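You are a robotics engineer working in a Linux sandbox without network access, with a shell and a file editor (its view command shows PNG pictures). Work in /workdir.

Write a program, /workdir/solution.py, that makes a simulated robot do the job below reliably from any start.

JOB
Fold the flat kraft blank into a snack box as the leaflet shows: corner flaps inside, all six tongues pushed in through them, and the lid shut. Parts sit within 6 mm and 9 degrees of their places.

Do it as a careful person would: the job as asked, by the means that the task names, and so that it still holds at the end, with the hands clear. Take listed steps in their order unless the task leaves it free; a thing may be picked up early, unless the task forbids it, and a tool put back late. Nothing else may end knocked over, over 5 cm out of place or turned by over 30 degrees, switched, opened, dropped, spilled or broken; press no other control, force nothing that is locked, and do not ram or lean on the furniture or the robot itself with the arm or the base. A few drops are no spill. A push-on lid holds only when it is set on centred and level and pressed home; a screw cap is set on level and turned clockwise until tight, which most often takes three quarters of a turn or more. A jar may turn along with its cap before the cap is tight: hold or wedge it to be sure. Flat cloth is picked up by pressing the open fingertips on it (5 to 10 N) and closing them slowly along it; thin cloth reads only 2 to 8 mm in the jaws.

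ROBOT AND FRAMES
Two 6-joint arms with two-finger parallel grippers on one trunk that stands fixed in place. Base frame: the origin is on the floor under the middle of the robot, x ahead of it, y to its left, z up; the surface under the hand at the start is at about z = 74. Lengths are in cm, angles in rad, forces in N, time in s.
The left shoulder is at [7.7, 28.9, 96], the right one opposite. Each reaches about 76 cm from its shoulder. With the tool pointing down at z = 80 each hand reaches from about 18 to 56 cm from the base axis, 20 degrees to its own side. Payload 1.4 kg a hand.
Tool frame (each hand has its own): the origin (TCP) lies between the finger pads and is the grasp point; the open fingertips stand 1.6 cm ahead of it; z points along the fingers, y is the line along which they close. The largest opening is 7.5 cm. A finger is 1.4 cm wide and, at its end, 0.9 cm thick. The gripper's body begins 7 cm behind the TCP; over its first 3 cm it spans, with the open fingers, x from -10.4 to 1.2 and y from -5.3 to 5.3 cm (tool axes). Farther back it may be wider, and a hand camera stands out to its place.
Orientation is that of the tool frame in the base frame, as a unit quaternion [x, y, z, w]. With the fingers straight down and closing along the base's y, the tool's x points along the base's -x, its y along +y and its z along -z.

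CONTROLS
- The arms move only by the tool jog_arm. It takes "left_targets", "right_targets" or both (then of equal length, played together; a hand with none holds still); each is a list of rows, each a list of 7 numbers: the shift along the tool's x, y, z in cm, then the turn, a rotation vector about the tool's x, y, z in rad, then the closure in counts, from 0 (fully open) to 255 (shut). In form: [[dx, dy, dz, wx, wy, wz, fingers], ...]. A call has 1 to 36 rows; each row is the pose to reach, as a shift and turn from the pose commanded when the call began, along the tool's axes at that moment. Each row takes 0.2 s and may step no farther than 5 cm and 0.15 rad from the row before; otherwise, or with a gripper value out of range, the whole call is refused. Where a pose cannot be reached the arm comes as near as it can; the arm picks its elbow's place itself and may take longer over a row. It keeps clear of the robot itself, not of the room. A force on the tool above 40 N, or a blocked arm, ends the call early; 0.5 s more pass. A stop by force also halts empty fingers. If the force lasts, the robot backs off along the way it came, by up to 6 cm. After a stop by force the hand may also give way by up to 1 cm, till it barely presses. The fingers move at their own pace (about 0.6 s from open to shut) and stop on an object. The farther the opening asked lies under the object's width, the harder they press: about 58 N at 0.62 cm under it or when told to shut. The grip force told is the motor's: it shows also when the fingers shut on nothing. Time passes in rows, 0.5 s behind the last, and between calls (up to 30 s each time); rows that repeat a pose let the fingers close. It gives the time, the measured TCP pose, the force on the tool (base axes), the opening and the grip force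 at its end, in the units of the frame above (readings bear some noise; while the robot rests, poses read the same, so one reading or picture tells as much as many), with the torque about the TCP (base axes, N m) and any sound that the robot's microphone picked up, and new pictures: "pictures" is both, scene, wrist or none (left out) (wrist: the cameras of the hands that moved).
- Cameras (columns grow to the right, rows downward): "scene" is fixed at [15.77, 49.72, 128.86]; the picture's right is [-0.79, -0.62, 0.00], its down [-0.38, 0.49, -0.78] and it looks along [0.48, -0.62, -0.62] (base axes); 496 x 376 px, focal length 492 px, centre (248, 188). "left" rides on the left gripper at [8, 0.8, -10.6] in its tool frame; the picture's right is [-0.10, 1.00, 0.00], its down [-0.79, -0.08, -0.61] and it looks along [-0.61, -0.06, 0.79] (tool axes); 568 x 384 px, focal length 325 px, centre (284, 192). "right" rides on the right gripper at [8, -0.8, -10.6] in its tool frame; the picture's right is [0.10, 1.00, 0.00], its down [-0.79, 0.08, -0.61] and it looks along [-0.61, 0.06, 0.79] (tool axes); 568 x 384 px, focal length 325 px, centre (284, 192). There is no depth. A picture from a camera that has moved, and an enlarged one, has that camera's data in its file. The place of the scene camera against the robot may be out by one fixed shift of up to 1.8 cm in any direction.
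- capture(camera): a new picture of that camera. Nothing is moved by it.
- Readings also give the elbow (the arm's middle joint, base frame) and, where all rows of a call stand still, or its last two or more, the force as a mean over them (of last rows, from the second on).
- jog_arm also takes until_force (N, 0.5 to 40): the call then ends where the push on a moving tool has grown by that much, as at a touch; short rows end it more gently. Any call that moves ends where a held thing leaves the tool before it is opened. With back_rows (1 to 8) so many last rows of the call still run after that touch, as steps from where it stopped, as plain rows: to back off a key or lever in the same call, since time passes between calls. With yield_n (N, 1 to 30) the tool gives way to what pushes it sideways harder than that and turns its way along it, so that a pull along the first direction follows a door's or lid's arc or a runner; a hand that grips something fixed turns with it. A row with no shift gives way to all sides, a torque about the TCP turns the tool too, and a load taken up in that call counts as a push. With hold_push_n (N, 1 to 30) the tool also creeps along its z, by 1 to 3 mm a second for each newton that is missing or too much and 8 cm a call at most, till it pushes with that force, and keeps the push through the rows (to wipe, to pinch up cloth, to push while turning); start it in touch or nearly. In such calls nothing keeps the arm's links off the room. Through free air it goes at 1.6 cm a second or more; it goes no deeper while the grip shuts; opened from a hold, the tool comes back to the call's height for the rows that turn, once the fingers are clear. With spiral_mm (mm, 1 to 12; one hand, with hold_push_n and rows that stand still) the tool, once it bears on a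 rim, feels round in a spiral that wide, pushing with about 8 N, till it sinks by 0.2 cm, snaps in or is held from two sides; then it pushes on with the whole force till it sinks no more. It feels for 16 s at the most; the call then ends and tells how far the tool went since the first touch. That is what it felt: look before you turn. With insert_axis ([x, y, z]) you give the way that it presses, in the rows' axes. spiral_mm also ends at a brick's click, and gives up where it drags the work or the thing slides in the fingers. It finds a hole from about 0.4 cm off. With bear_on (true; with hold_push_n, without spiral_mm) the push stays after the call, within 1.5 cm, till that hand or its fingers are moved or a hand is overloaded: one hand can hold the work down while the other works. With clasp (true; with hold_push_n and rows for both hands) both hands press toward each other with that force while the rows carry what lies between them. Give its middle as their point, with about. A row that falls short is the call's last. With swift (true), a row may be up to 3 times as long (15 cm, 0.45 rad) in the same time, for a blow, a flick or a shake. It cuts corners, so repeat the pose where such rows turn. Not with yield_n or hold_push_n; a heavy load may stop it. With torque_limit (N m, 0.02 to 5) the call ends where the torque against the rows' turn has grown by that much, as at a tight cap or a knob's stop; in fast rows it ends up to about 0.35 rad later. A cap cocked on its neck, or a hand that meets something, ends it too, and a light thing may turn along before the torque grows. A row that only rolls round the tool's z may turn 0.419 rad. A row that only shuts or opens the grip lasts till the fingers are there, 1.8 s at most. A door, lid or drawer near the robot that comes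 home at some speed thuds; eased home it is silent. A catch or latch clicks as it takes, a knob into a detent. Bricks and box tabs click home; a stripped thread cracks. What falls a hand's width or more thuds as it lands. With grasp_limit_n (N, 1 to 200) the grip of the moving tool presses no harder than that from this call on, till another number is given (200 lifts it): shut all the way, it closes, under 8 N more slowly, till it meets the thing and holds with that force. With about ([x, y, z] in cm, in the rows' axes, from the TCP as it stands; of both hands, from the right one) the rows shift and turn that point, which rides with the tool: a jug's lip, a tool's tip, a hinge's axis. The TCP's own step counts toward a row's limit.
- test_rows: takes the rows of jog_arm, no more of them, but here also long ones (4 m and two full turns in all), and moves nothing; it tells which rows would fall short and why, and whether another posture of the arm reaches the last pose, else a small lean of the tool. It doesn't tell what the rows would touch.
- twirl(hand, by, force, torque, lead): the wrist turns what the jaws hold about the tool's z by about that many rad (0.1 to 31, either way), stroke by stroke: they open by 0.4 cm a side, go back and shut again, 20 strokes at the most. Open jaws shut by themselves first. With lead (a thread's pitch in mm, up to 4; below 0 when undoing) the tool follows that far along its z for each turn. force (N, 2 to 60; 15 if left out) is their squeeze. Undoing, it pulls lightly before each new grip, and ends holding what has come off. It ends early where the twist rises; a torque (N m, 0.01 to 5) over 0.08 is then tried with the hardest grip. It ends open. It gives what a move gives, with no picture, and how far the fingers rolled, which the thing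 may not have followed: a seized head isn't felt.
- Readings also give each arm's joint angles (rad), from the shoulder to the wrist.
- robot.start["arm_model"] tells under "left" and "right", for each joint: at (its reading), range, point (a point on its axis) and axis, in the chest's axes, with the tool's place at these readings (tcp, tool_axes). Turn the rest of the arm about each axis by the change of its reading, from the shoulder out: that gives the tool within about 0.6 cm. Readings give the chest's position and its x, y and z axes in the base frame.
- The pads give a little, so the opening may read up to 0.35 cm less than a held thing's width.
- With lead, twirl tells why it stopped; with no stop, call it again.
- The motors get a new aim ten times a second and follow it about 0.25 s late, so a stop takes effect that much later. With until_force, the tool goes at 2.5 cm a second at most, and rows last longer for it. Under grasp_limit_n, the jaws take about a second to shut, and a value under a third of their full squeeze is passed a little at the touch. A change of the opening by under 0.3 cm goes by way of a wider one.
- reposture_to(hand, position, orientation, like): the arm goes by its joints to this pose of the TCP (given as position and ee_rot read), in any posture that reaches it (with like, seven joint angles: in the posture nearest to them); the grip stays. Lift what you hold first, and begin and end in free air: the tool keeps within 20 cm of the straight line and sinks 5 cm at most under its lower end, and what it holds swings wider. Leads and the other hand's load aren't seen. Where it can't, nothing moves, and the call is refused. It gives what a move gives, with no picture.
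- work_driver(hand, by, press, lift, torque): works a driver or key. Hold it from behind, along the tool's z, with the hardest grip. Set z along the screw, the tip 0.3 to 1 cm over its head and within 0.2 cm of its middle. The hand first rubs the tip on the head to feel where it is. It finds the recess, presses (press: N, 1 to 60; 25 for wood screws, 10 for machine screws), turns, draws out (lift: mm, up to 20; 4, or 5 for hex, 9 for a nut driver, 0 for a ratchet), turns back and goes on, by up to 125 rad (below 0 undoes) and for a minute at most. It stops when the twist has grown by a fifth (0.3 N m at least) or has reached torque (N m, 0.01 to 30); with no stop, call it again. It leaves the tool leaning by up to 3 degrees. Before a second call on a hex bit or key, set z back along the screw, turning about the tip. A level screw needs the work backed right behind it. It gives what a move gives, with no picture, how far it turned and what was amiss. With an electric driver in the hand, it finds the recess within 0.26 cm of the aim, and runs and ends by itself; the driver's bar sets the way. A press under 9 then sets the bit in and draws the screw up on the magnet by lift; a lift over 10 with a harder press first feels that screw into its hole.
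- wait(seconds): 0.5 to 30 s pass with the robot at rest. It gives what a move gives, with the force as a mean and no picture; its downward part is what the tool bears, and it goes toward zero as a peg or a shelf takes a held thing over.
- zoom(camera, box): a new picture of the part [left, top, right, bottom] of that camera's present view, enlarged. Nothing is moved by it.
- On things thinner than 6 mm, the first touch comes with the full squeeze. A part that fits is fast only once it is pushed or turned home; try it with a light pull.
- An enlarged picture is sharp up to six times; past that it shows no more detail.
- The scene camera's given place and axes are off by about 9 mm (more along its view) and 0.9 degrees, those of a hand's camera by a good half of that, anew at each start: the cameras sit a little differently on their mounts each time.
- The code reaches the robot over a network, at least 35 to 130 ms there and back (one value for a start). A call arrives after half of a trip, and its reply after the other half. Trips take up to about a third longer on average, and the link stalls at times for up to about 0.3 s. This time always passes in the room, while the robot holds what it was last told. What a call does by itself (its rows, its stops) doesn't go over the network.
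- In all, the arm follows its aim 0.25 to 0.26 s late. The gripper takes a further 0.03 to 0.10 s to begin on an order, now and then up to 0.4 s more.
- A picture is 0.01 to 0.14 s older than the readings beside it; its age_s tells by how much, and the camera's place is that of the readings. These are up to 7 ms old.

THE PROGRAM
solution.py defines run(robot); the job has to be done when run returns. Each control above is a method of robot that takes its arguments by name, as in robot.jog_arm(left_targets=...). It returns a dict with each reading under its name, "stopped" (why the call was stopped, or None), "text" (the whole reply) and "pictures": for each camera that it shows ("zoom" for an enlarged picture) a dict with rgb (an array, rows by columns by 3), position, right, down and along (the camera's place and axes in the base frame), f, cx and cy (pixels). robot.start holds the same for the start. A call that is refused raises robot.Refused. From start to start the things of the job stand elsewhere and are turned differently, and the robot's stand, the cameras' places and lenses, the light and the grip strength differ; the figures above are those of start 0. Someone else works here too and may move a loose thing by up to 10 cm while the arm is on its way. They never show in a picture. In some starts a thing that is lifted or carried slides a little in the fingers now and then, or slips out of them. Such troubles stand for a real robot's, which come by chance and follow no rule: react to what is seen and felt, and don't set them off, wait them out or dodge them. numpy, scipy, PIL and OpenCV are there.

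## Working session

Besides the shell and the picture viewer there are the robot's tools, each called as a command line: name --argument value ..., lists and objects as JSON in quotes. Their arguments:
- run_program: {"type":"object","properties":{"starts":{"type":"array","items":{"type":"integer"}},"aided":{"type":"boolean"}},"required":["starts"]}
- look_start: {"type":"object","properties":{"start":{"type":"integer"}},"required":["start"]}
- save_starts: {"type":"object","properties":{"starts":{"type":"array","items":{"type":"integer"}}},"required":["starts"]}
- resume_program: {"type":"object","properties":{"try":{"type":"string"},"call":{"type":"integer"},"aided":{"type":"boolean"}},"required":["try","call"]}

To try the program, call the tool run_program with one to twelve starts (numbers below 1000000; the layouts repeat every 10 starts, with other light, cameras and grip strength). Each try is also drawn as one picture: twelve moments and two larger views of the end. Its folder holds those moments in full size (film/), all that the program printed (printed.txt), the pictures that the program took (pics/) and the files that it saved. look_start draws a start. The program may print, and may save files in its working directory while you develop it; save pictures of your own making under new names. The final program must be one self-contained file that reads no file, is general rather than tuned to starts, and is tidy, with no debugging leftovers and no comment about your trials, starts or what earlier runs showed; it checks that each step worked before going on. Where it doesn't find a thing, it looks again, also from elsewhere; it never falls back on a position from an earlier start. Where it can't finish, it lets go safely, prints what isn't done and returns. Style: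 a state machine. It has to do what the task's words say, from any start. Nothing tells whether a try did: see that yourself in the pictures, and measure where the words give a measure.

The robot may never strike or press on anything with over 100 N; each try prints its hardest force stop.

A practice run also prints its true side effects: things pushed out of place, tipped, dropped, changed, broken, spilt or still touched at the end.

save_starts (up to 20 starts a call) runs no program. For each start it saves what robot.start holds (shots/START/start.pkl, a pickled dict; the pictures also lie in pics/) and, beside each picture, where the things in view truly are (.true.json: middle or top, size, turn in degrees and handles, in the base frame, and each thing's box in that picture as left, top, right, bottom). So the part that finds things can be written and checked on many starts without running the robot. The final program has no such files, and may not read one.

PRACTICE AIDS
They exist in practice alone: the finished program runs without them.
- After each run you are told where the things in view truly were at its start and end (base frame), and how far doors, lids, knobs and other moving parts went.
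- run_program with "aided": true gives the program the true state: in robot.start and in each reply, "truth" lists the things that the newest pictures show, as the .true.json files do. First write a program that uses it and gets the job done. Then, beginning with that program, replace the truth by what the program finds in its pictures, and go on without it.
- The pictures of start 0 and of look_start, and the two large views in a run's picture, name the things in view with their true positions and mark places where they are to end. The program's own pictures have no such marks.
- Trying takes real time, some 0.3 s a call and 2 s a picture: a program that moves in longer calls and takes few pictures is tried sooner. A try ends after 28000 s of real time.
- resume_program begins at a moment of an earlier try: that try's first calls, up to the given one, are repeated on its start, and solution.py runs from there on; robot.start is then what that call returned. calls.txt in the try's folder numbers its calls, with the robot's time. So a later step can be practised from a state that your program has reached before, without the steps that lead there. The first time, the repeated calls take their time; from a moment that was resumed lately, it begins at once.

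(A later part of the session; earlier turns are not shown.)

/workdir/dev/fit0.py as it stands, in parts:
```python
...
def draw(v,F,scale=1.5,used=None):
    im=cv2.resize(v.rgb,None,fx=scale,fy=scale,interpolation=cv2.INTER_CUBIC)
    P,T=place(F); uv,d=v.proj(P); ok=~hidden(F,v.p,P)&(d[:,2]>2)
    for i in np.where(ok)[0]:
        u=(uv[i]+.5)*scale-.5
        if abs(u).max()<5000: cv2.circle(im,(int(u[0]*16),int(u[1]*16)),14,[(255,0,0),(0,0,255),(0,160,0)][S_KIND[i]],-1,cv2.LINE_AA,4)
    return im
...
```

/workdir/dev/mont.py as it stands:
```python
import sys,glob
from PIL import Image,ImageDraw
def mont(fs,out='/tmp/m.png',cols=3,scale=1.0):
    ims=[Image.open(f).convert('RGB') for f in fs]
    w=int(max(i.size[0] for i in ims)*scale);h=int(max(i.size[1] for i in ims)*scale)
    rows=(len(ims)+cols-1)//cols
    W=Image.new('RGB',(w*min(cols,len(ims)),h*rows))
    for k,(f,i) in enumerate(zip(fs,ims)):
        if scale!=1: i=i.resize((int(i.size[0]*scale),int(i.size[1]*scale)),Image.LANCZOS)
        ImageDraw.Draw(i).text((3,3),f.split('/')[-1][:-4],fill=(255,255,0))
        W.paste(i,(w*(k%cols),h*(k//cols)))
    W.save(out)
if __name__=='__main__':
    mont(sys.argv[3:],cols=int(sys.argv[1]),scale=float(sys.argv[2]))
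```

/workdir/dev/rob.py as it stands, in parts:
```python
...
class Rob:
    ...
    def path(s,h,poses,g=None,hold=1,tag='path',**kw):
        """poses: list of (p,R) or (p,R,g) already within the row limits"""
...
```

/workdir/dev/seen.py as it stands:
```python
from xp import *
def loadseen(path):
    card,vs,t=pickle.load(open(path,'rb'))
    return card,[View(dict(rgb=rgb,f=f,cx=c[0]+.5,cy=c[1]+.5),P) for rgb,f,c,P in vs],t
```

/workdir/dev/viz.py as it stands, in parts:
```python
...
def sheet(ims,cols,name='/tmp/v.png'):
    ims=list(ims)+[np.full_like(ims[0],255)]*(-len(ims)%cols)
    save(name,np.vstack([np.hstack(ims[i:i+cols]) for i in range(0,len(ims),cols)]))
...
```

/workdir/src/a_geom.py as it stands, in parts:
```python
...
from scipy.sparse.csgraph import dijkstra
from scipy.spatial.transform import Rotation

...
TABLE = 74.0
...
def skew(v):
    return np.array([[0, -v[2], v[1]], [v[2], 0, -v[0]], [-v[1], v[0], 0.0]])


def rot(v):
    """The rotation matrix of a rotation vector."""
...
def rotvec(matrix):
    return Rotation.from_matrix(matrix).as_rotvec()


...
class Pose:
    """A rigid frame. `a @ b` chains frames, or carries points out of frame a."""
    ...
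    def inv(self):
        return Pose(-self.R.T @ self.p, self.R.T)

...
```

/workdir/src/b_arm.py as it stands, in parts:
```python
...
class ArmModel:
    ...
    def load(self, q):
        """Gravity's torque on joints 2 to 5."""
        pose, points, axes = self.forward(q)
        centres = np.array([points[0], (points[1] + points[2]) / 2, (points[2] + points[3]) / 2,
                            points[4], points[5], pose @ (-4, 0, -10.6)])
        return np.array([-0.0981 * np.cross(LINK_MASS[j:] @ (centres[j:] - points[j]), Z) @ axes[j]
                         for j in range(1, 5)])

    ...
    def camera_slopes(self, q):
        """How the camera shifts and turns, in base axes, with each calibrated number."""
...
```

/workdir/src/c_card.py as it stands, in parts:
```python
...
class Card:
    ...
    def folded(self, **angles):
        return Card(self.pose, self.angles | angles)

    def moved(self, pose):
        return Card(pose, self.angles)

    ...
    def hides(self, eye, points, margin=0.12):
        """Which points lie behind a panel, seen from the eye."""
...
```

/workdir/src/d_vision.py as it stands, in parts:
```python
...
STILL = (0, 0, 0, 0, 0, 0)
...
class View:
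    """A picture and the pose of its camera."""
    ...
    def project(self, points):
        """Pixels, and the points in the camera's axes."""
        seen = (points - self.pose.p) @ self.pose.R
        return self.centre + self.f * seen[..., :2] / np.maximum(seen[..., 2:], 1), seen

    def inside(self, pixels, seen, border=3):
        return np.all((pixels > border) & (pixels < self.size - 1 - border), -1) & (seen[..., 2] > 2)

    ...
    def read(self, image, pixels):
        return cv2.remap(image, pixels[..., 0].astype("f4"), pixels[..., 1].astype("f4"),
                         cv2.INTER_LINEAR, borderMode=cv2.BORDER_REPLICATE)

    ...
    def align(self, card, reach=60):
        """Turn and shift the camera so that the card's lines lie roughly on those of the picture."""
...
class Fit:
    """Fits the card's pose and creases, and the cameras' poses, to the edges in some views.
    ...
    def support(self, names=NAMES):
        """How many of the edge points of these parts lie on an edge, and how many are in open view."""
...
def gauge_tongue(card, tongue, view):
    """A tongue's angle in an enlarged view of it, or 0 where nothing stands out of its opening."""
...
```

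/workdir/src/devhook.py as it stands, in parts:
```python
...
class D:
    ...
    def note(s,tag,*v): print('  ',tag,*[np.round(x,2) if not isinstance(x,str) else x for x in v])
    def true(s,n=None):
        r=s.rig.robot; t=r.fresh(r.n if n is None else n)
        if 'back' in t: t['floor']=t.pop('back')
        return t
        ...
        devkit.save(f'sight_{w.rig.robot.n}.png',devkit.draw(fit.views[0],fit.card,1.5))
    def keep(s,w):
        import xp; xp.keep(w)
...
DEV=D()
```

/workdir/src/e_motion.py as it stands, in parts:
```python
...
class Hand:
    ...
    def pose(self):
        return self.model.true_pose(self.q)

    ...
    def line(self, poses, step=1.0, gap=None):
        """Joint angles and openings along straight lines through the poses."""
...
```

resume_program --try "069_start13" --call 40

```text
start 13: the program ran to its end; ended at 83 s after 6 calls; force stops 0; side effects: none; picture: runs/070_start13/film.png
truly, at the start (base frame, cm): kraft snack box middle [48.0, 4.8, 74.0], turned 7.0 degrees; kraft snack box left lid skirt middle [36.9, 21.4, 74.3], turned to 12.0 degrees (shut 90.0, open 0.0); kraft snack box left back corner flap middle [38.6, 12.1, 74.0], turned to 0.0 degrees (shut 90.0, open 0.0); kraft snack box left back tongue middle [36.1, 7.2, 75.0], turned to -0.0 degrees (shut 65.0, open 0.0); kraft snack box left lid tongue middle [36.1, 25.1, 74.4], turned to -0.0 degrees (shut 36.0, open 0.0); kraft snack box back wall middle [46.9, 13.6, 74.0], turned to -0.0 degrees (shut 90.0, open 0.0); kraft snack box left lid corner flap middle [35.8, 28.6, 74.3], turned to -0.0 degrees (shut 90.0, open 0.0); kraft snack box lid middle [45.8, 22.6, 74.0], turned to -0.0 degrees (shut 90.0, open 0.0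); kraft snack box left wall middle [38.3, 3.5, 74.7], turned to 12.0 degrees (shut 90.0, open 0.0); kraft snack box lid lip middle [44.8, 29.8, 74.4], turned to 12.0 degrees (shut 90.0, open 0.0); kraft snack box left front tongue middle [37.1, -0.6, 75.0], turned to -0.0 degrees (shut 65.0, open 0.0); kraft snack box left front corner flap middle [39.6, -5.0, 74.7], turned to -0.0 degrees (shut 90.0, open 0.0); kraft snack box right back corner flap middle [55.3, 14.3, 74.0], turned to 0.0 degrees (shut 90.0, open 0.0); kraft snack box right lid skirt middle [54.6, 23.7, 74.3], turned to 12.0 degrees (shut 90.0, open 0.0); kraft snack box right lid tongue middle [54.4, 27.5, 74.4], turned to -0.0 degrees (shut 36.0, open 0.0); kraft snack box right lid corner flap middle [53.8, 31.0, 74.3], turned to -0.0 degrees (shut 90.0, open 0.0)
truly, at the end (base frame, cm): kraft snack box middle [48.0, 4.8, 74.0], turned 7.0 degrees; kraft snack box back wall middle [46.9, 13.6, 74.0], turned to -0.0 degrees (shut 90.0, open 0.0); kraft snack box left back corner flap middle [38.6, 12.1, 74.0], turned to 0.0 degrees (shut 90.0, open 0.0); kraft snack box left wall middle [38.3, 3.5, 74.7], turned to 12.0 degrees (shut 90.0, open 0.0); kraft snack box right back corner flap middle [55.3, 14.3, 74.0], turned to 0.0 degrees (shut 90.0, open 0.0); kraft snack box left back tongue middle [36.1, 7.2, 75.0], turned to -0.0 degrees (shut 65.0, open 0.0); kraft snack box right wall middle [57.8, 6.0, 74.7], turned to 12.0 degrees (shut 90.0, open 0.0); kraft snack box right back tongue middle [59.0, 10.1, 75.0], turned to -0.0 degrees (shut 65.0, open 0.0); kraft snack box front wall middle [49.2, -4.0, 74.7], turned to 12.0 degrees (shut 90.0, open 0.0); kraft snack box lid middle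 [45.8, 22.6, 74.0], turned to -0.0 degrees (shut 90.0, open 0.0); kraft snack box left front tongue middle [37.1, -0.6, 75.0], turned to -0.0 degrees (shut 65.0, open 0.0); kraft snack box left lid skirt middle [36.9, 21.4, 74.3], turned to 12.0 degrees (shut 90.0, open 0.0); kraft snack box left front corner flap middle [39.6, -5.0, 74.7], turned to -0.0 degrees (shut 90.0, open 0.0); kraft snack box right lid skirt middle [54.6, 23.7, 74.3], turned to 12.0 degrees (shut 90.0, open 0.0); kraft snack box right front corner flap middle [58.7, -2.5, 74.7], turned to -0.0 degrees (shut 90.0, open 0.0); kraft snack box left lid tongue middle [36.1, 25.1, 74.4], turned to -0.0 degrees (shut 36.0, open 0.0)
truly, parts that move: kraft snack box left lid skirt turns from 90 (shut) to 0 (open) degrees: 12 at the start, 12 to 12 on the way, 12 at the end; kraft snack box left back corner flap turns from 90 (shut) to 0 (open) degrees: 0 at the start, 0 to 0 on the way, 0 at the end; kraft snack box left back tongue turns from 65 (shut) to 0 (open) degrees: -0 at the start, -0 to -0 on the way, -0 at the end; kraft snack box left lid tongue turns from 36 (shut) to 0 (open) degrees: -0 at the start, -0 to -0 on the way, -0 at the end; kraft snack box back wall turns from 90 (shut) to 0 (open) degrees: -0 at the start, -0 to -0 on the way, -0 at the end; kraft snack box left lid corner flap turns from 90 (shut) to 0 (open) degrees: -0 at the start, -0 to -0 on the way, -0 at the end; kraft snack box lid turns from 90 (shut) to 0 (open) degrees: -0 at the start, -0 to -0 on the way, -0 at the end; kraft snack box left wall turns from 90 (shut) to 0 (open) degrees: 12 at the start, 12 to 12 on the way, 12 at the end
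start 79.0 [47.27, 9.1, 81.7] [0.845, 1.319, 0.0, 0.387, 1.176, 1.639, -1.059] [6.7, 6.2, -1.1]
[48.37  0.29 91.58] [-0.0772  0.6732 -0.7354] ['stopped', 'text', 'taken', 'pictures']
wait 80.3 [47.24, 9.05, 81.49] [0.845, 1.318, 0.0, 0.396, 1.171, 1.639, -1.059] [5.0, 6.7, -0.9]
[48.35  0.25 91.42] [-0.0799  0.6703 -0.7378] ['stopped', 'text', 'taken', 'pictures']
wait 81.6 [47.23, 9.04, 81.5] [0.845, 1.318, 0.0, 0.398, 1.169, 1.639, -1.059] [4.6, 6.6, -0.2]
[48.35  0.25 91.42] [-0.08    0.6703 -0.7378] ['stopped', 'text', 'taken', 'pictures']
wait 82.8 [47.23, 9.04, 81.5] [0.845, 1.318, 0.0, 0.398, 1.169, 1.639, -1.059] [5.1, 6.9, -1.5]
```

```bash
cd /workdir; cat > /tmp/a.py <<'E'
import sys,json; sys.path.insert(0,'/workdir/dev')
from seen import *
card,views,_=loadseen(f'/workdir/runs/069_start13/calviews.pkl')
print(views[18].pose.p,views[18].pose.R[:,2])
for p in pickle.load(open('/workdir/runs/070_start13/o.pkl','rb')):
    v=View(p,views[18].pose); v.align(card,60)
    fit=Fit(card,[v],STILL,{},(1,1,1,3,3,3),(14,10,7,5,3,3,2,2)); print(fit.support(),fit.views[0].pose.p,fit.views[0].pose.R[:,2],p['position'],p['along'],p['age_s'])
E
python3 /tmp/a.py
```

```text
[48.51  1.31 93.04] [-0.04  0.73 -0.68]
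(523, 524) [48.63  1.39 93.47] [-0.03  0.74 -0.67] [48.37  0.29 91.58] [-0.08  0.67 -0.74] 0.052
(517, 519) [47.99  0.61 91.6 ] [-0.06  0.7  -0.71] [48.35  0.25 91.42] [-0.08  0.67 -0.74] 0.043
(519, 521) [47.99  0.61 91.6 ] [-0.06  0.7  -0.71] [48.35  0.25 91.42] [-0.08  0.67 -0.74] 0.037
```

```bash
cd /workdir; cat > /tmp/map.py <<'E'
import sys,json; sys.path.insert(0,'/workdir/dev')
from seen import *
ims=[]
xs=np.arange(85,20,-.5); ys=np.arange(45,-45,-.5); G=np.stack(np.broadcast_arrays(xs[:,None],ys[None],74.),-1)
for s in (10,11,13,14,15,17,18,19):
    card,views,_=loadseen(f'/workdir/runs/069_start{s}/calviews.pkl')
    P=G.reshape(-1,3); cols=[];oks=[]
    for v in views:
        px,seen=v.project(G); ok=v.inside(px,seen,0)&(v.read(v.dark.astype('f4'),px)<.5)
        ok&=~card.hides(v.pose.p,P-0.2*Z,0.5).reshape(ok.shape)
        cols.append(v.read(cv2.blur(v.tone,(3,3)),px)); oks.append(ok)
    cols=np.array(cols); oks=np.array(oks)
    ch=np.stack([cols[...,0]-cols[...,1],cols[...,1]-cols[...,2]],-1)
    near=np.linalg.norm(G-card.at('back',(0,6)),axis=-1)<20
    wood=np.zeros_like(oks)
    for k in (slice(0,11),slice(11,None)):
        ref=np.median(ch[k][oks[k]&near],0); d=ch[k]-ref
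        print(s,ref,np.percentile(d[oks[k]&near],[10,25,75,90],axis=0).T.ravel())
        wood[k]=(np.abs(d[...,0])<0.07)&(np.abs(d[...,1])<0.16)
    n=oks.sum(0); share=(wood&oks).sum(0)/np.maximum(n,1)
    im=np.dstack([share*255]*3).astype('u1'); im[n==0]=(0,0,120)
    im=cv2.resize(im,None,fx=2.4,fy=2.4,interpolation=0)
    for x in range(30,85,10):
        for y in range(-40,45,10): cv2.circle(im,(int((45-y)*4.8),int((85-x)*4.8)),2,(255,0,0) if y and x!=50 else (0,200,0),-1)
    cv2.putText(im,str(s),(390,20),0,.7,(255,255,0),2); ims.append(im)
sheet(ims,4)
E
python3 /tmp/map.py
```

```text
10 [0.23 0.34] [-0.19 -0.02  0.02  0.03 -0.29 -0.05  0.03  0.05]
10 [0.25 0.33] [-0.16 -0.02  0.02  0.03 -0.26 -0.03  0.03  0.05]
11 [0.21 0.3 ] [-0.17 -0.17  0.04  0.05 -0.28 -0.27  0.04  0.06]
11 [0.19 0.28] [-0.18 -0.17  0.03  0.05 -0.28 -0.26  0.04  0.06]
13 [0.17 0.28] [-0.19 -0.17  0.02  0.04 -0.28 -0.25  0.04  0.06]
13 [0.2  0.27] [-0.19 -0.1   0.02  0.04 -0.27 -0.18  0.03  0.05]
14 [0.03 0.04] [-0.03 -0.02  0.16  0.19 -0.03 -0.02  0.27  0.3 ]
14 [0.18 0.3 ] [-0.17 -0.16  0.03  0.05 -0.27 -0.26  0.03  0.05]
15 [0.2  0.27] [-0.2  -0.17  0.02  0.03 -0.28 -0.25  0.03  0.05]
15 [0.24 0.3 ] [-0.2  -0.18  0.02  0.04 -0.28 -0.26  0.03  0.05]
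17 [0.21 0.3 ] [-0.2  -0.18  0.02  0.03 -0.29 -0.26  0.02  0.05]
17 [0.17 0.3 ] [-0.2  -0.19  0.03  0.04 -0.29 -0.28  0.02  0.05]
18 [0.24 0.34] [-0.18 -0.16  0.02  0.04 -0.28 -0.26  0.03  0.06]
18 [0.26 0.35] [-0.19 -0.16  0.03  0.04 -0.29 -0.25  0.03  0.05]
19 [0.23 0.31] [-0.05 -0.01  0.02  0.03 -0.1  -0.02  0.02  0.03]
19 [0.2  0.29] [-0.18 -0.02  0.02  0.03 -0.26 -0.02  0.01  0.03]
```

View /tmp/v.png

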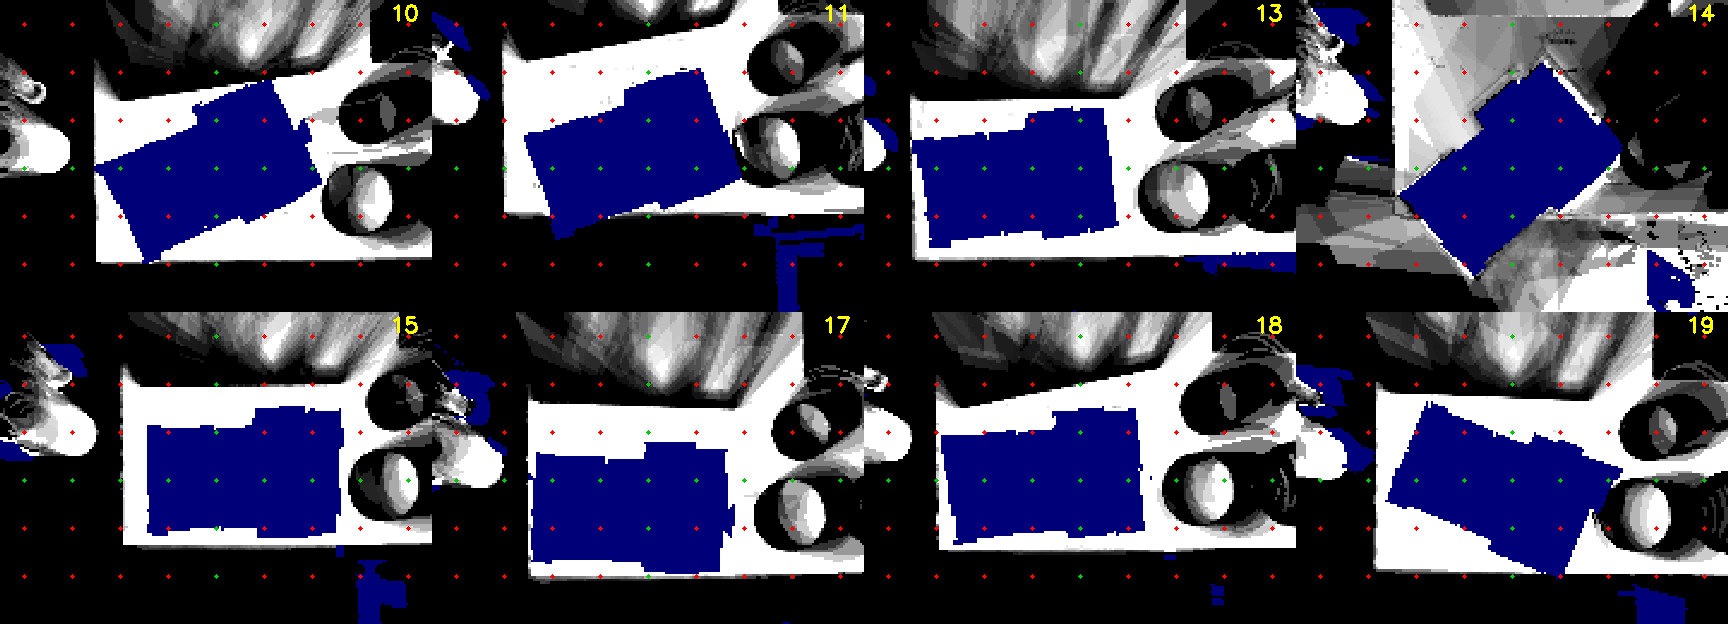

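```bash
cd /workdir; python3 dev/mont.py 3 1.15 shots/3/pics/000_scene.png shots/5/pics/000_scene.png shots/1/pics/000_scene.png runs/069_start13/pics/034_right.png runs/069_start13/pics/059_right.png runs/069_start15/pics/034_right.png 2>&1 || ls runs/069_start15/pics; python3 - <<'E'
import json
for s in (3,5):
    for c in ('scene','right','left'):
        for t in json.load(open(f'/workdir/shots/{s}/pics/000_{c}.true.json')):
            if isinstance(t,dict) and 'kraft' not in t['name']: print(s,c,{k:v for k,v in t.items() if k!='box'})
E
```

```text
(no output)
```

View /tmp/m.png

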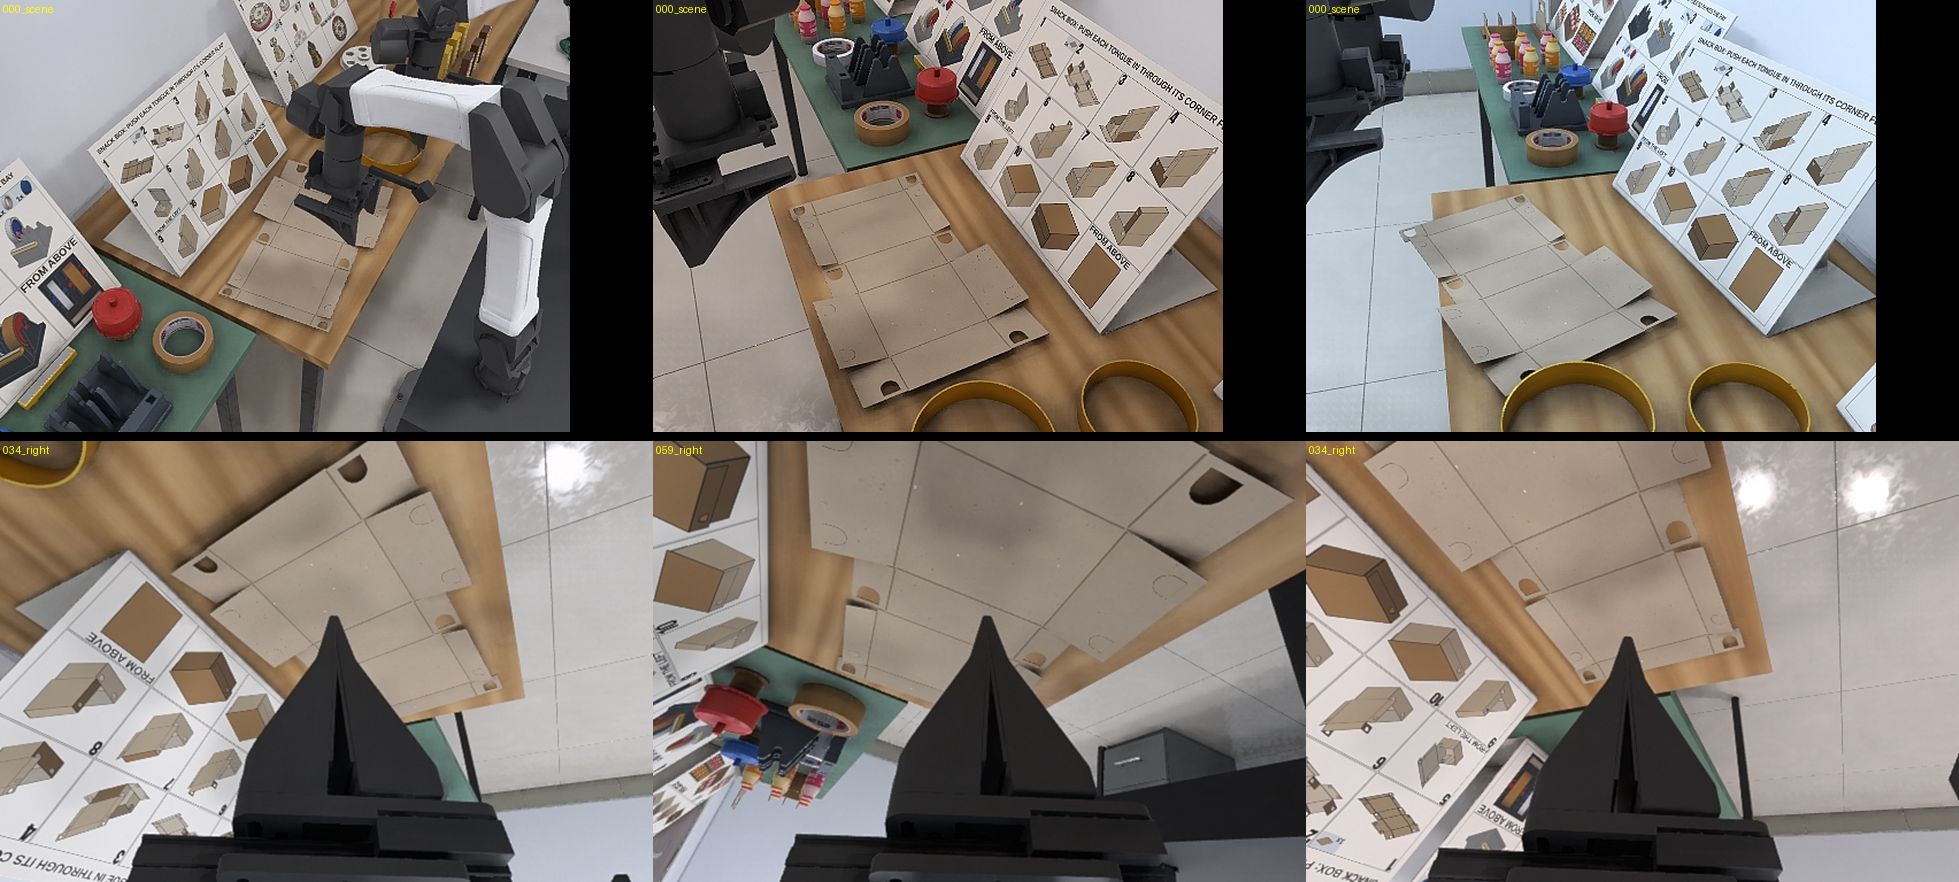

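```bash
cd /workdir; cat > src/f_calib.py <<'E'
from e_motion import *  # DEV

# ---------------------------------------------------------------- calibration and the table


class Calibration:
    """Gathers what the hand cameras saw of the still blank, and fits the arm models and the blank's place to it."""

    def __init__(self, hands, card):
        self.hands, self.card, self.sights = hands, card, []

    def count(self, hand):
        return sum(self.hands[k] is hand for k, _, _, _ in self.sights)

    def views(self):
        for _, _, seen, view in self.sights:
            view.pose = self.card.pose @ seen
        return [view for _, _, _, view in self.sights]

    def add_sight(self, hand, view):
        """Keep a view if it shows the blank and agrees with the others."""
        for reach in (100,) if self.count(hand) < 3 else (0, 60):
            trial = copy(view)
            if reach:
                trial.align(self.card, reach)
            fit = Fit(self.card, [trial], STILL, {}, (1, 1, 1, 3, 3, 3), (14, 10, 7, 5, 3, 3, 2, 2))
            hits, shown = fit.support()
            DEV.note("calib", hand.name, reach, hits, shown, fit.views[0].pose.p - view.pose.p)  # DEV
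            if hits >= max(200, 0.75 * shown):
                view.fields = {}
                self.sights.append((self.hands.index(hand), hand.q, self.card.pose.inv() @ fit.views[0].pose, view))
                if self.solve() > 1.3:
                    DEV.note("outlier")  # DEV
                    self.sights.pop()
                    self.solve()
                return

    def solve(self):
        """Gives the misfit that is left, which is about 1 for good sights."""
        size = len(CAL_MEAN)
        for _ in range(3):
            rows = [np.c_[np.diag(1 / np.tile(CAL_SPREAD, 2)), np.zeros((2 * size, 3))],
                    np.c_[np.zeros((3, 2 * size)), np.eye(3) / 100]]
            misses = [(CAL_MEAN - hand.model.cal) / CAL_SPREAD for hand in self.hands] + [np.zeros(3)]
            for k, q, seen, _ in self.sights:
                model, seen = self.hands[k].model, self.card.pose @ seen
                camera, slopes = model.camera(q), np.zeros((6, 2 * size + 3))
                slopes[:, k * size:(k + 1) * size] = model.camera_slopes(q)
                slopes[:, -3:] = -np.c_[np.eye(6)[:, :2], np.r_[np.cross(Z, seen.p - self.card.pose.p), Z]]
                weigh = np.block([[np.eye(3) / 0.07, -skew(18 * seen.R[:, 2]) / 0.07],
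                                  [np.zeros((3, 3)), np.eye(3) / 0.0025]])
                rows.append(weigh @ slopes)
                misses.append(weigh @ np.r_[seen.p - camera.p, rotvec(seen.R @ camera.R.T)])
            change = np.linalg.lstsq(np.vstack(rows), np.concatenate(misses), rcond=None)[0]
            for k, hand in enumerate(self.hands):
                hand.model.cal += change[k * size:(k + 1) * size]
            pose = self.card.pose
            self.card = self.card.moved(Pose(pose.p + (*change[-3:-1], 0), rot(Z * change[-1]) @ pose.R))
        return np.sqrt(np.sum(np.square(misses[3:])) / (6 * len(self.sights) + 1))


def leaning_board(foot, slope=0.0):
    """Points on a board that leans away from the robot. Its foot runs through (foot, 0) at a slope against y."""
    return np.array([(foot + slope * y + 0.4 * z, y, TABLE + z) for y in range(-30, 46, 2) for z in range(0, 27, 2)])


class Table:
    """The table round the blank, mapped by its colour: its near edge, its left end and what stands on it.

    What is of a deeper colour than the wood is a low thing; what is paler beyond the blank is the leaflet."""

    def __init__(self, card, views):
        xs, ys = np.arange(22, 82, 0.5), np.arange(-44, 44, 0.5)
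        cells = np.stack(np.broadcast_arrays(xs[:, None], ys, TABLE), -1)
        hues, shown = [], []
        for view in views:
            pixels, seen = view.project(cells)
            hues.append(-np.diff(view.read(cv2.blur(view.tone, (3, 3)), pixels)))
            shown.append(view.inside(pixels, seen) & (view.read(view.dark.astype("f4"), pixels) < 0.5)
                         & ~card.hides(view.pose.p, cells.reshape(-1, 3) - 0.2 * Z, 0.6).reshape(cells.shape[:2]))
        hues, shown = np.array(hues), np.array(shown)
        near = np.linalg.norm(cells - card.at("back", (0, 6)), axis=-1) < 22
        hues -= np.median(hues[shown & near & np.all(hues > (0.1, 0.14), -1)], 0)

        def mostly(kind):
            cells = ((kind & shown).sum(0) > 0.6 * shown.sum(0)).astype("u1")
            return cv2.morphologyEx(cells, cv2.MORPH_OPEN, np.ones((3, 3))) > 0

        wood, deep, pale = (mostly(kind) for kind in (np.all(np.abs(hues) < (0.09, 0.15), -1),
                                                      hues[..., 1] > 0.2, hues[..., 1] < -0.15))
        ahead = wood[:, np.abs(ys) < 24]
        self.edge = np.percentile(xs[ahead.argmax(0)[ahead.any(0)]], 20)
        patches = cv2.connectedComponents((wood | (near & ~shown.any(0))).astype("u1"))[1]
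        top = patches == np.bincount(patches[near & wood]).argmax()
        rows = top[(xs > self.edge + 1) & (xs < self.edge + 28)]
        self.end = np.median(ys[::-1][rows[:, ::-1].argmax(1)])
        beyond = (pale & (xs[:, None] > self.edge + 22))[:, np.abs(ys - self.end + 22) < 14]
        feet = np.c_[ys[np.abs(ys - self.end + 22) < 14], xs[beyond.argmax(0)]][beyond.any(0)]
        slope, self.foot = siegelslopes(feet[:, 1], feet[:, 0]) if len(feet) > 9 else (0, xs[-1])
        self.low = cells[::2, ::2][(deep & (xs[:, None] > self.edge) & (ys < self.end - 30))[::2, ::2]]
        aside = [(x, y, TABLE + 4) for x in self.edge + np.arange(14, 40, 2) for y in self.end + np.arange(5, 22, 2)]
        self.things = np.vstack([self.low + 3.6 * Z, self.low[::3] + 1.5 * Z, leaning_board(self.foot, slope), aside])
        DEV.table(self, wood, deep, pale, slope)  # DEV
E
sed -i 's/^from scipy.spatial.transform import Rotation/&\nfrom scipy.stats import siegelslopes/' src/a_geom.py
python3 - <<'E'
import re
p='/workdir/src/devhook.py'; s=open(p).read()
s=s.replace("    def keep(s,w):","""    def table(s,t,wood,deep,pale,slope):
        import cv2
        im=np.zeros(wood.shape+(3,),'u1'); im[wood]=(150,110,60); im[deep]=(255,220,0); im[pale]=(200,200,255)
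        im=cv2.resize(im[::-1,::-1],None,fx=2.4,fy=2.4,interpolation=0); uv=lambda x,y:(int((43.75-y)*4.8),int((81.75-x)*4.8))
        cv2.line(im,uv(t.edge,44),uv(t.edge,-44),(255,0,0)); cv2.line(im,uv(20,t.end),uv(90,t.end),(255,0,0)); cv2.line(im,uv(t.foot+44*slope,44),uv(t.foot-44*slope,-44),(255,0,0))
        for p in t.low: cv2.circle(im,uv(*p[:2]),1,(0,120,0),-1)
        s.map=im; cv2.imwrite('map.png',im[...,::-1])
        print(f'  TABLE edge {t.edge} end {t.end} foot {t.foot:.1f} slope {slope:.2f} low {len(t.low)} ymax {t.low[:,1].max(initial=-99)}')
    def keep(s,w):""")
open(p,'w').write(s)
E
cat > /tmp/map.py <<'E'
import sys,json,os; sys.path.insert(0,'/workdir/dev'); os.chdir('/tmp')
from seen import *
ims=[]
for s in (10,11,12,13,14,15,17,18,19):
    card,views,_=loadseen(f'/workdir/runs/069_start{s}/calviews.pkl'); t0=time.time()
    t=Table(card,views); ims.append(DEV.map); print(s,time.time()-t0)
    pickle.dump((card,t),open(f'/tmp/table{s%10}.pkl','wb'))
sheet(ims,3)
E
python3 /tmp/map.py
```

```text
  TABLE edge 31.5 end 25.0 foot 67.4 slope -0.15 low 502 ymax -22.0
10 0.2791910171508789
  TABLE edge 41.5 end 30.0 foot 77.6 slope -0.20 low 468 ymax -19.0
11 0.2751471996307373
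  TABLE edge 41.5 end 30.5 foot 81.5 slope 0.00 low 554 ymax -17.0
12 0.27823877334594727
  TABLE edge 32.0 end 35.0 foot 65.0 slope 0.00 low 431 ymax -12.0
13 0.2745640277862549
  TABLE edge 41.0 end 24.5 foot 81.5 slope 0.00 low 488 ymax -23.0
14 0.2718987464904785
  TABLE edge 37.0 end 19.5 foot 70.0 slope 0.00 low 333 ymax -28.0
15 0.2734653949737549
  TABLE edge 30.5 end 24.0 foot 65.9 slope 0.04 low 431 ymax -22.0
17 0.2792673110961914
  TABLE edge 36.0 end 26.5 foot 70.6 slope -0.20 low 557 ymax -17.0
18 0.28226399421691895
  TABLE edge 31.0 end 28.5 foot 67.8 slope 0.04 low 463 ymax -18.0
19 0.2762296199798584
```

View /tmp/v.png

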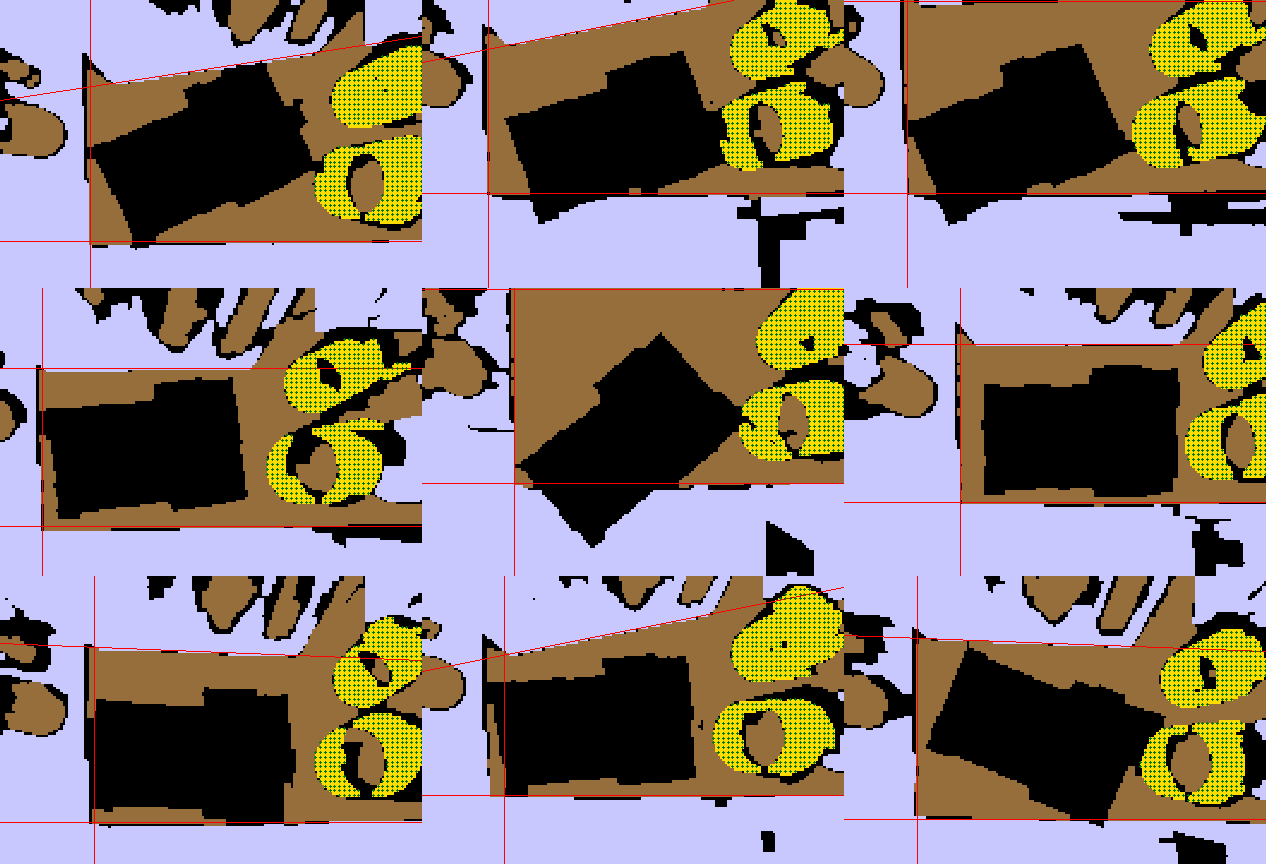

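```bash
cd /workdir; sed -i 's/self.end = np.median(ys\[::-1\]\[rows\[:, ::-1\].argmax(1)\])/self.end = np.percentile(ys[::-1][rows[:, ::-1].argmax(1)], 85)/' src/f_calib.py; ls runs/*/zoom_*.pkl; cat > /tmp/g.py <<'E'
import sys,json,os; sys.path.insert(0,'/workdir/dev'); os.chdir('/tmp')
from seen import *
ims=[]
for f in sorted(glob.glob('/workdir/runs/*/zoom_lid*.pkl')):
    card,views,t=loadseen(f); v=views[0]; tongue=f.split('_')[-2]
    ims.append(v.rgb); a=gauge_tongue(card,tongue,v); print(f,a,t.get(tongue),{k:round(card.angles[k]) for k in ('lip','skirt'+tongue[-1],'lidflap'+tongue[-1])},t)
    ims.append(draw(v,card.folded(**{tongue:t.get(tongue,40)})))
sheet(ims,2)
E
python3 /tmp/g.py
```

```text
runs/047_start7/zoom_backtongueL_354.pkl
runs/047_start7/zoom_backtongueL_355.pkl
runs/047_start7/zoom_backtongueR_281.pkl
runs/047_start7/zoom_backtongueR_282.pkl
runs/047_start7/zoom_fronttongueL_352.pkl
runs/047_start7/zoom_fronttongueL_353.pkl
runs/047_start7/zoom_fronttongueR_279.pkl
runs/047_start7/zoom_fronttongueR_280.pkl
runs/050_start7/zoom_backtongueL_376.pkl
runs/050_start7/zoom_backtongueR_303.pkl
runs/050_start7/zoom_fronttongueL_375.pkl
runs/050_start7/zoom_fronttongueR_302.pkl
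runs/051_start7/zoom_backtongueL_376.pkl
runs/051_start7/zoom_backtongueR_308.pkl
runs/051_start7/zoom_fronttongueL_375.pkl
runs/051_start7/zoom_fronttongueR_307.pkl
runs/062_start7/zoom_lidtongueL_808.pkl
runs/062_start7/zoom_lidtongueR_771.pkl
   gauge lidtongueL 47 11.43
/workdir/runs/062_start7/zoom_lidtongueL_808.pkl 47 40.1 {'lip': 84, 'skirtL': 88, 'lidflapL': 93} {'lidtongueL': 40.1, 'lidtongueR': 41.1, 'skirtL': 89.1, 'lidflapL': 93.6, 'skirtR': 90.3, 'frontflapR': 90.2, 'lidflapR': 92.5, 'wallR': 90.1, 'frontflapL': 89.8, 'front': 88.2, 'backtongueR': 62.1, 'wallL': 90.1, 'backtongueL': 61.5, 'lid': -0.0, 'lip': 83.3, 'backflapL': 89.6, 'backflapR': 89.5, 'fronttongueR': 62.9, 'fronttongueL': 61.5, 'floor': 88.2}
   gauge lidtongueR 104 8.93
/workdir/runs/062_start7/zoom_lidtongueR_771.pkl 104 41.4 {'lip': 84, 'skirtR': 90, 'lidflapR': 91} {'lidtongueL': -0.0, 'lidtongueR': 41.4, 'skirtL': 87.2, 'lidflapL': 94.7, 'skirtR': 90.3, 'frontflapR': 90.3, 'lidflapR': 92.5, 'wallR': 90.1, 'frontflapL': 89.8, 'front': 88.2, 'backtongueR': 62.0, 'wallL': 90.2, 'backtongueL': 61.4, 'lid': 0.0, 'lip': 83.3, 'backflapL': 89.6, 'backflapR': 89.6, 'fronttongueR': 62.9, 'fronttongueL': 61.5, 'floor': 88.2}
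```

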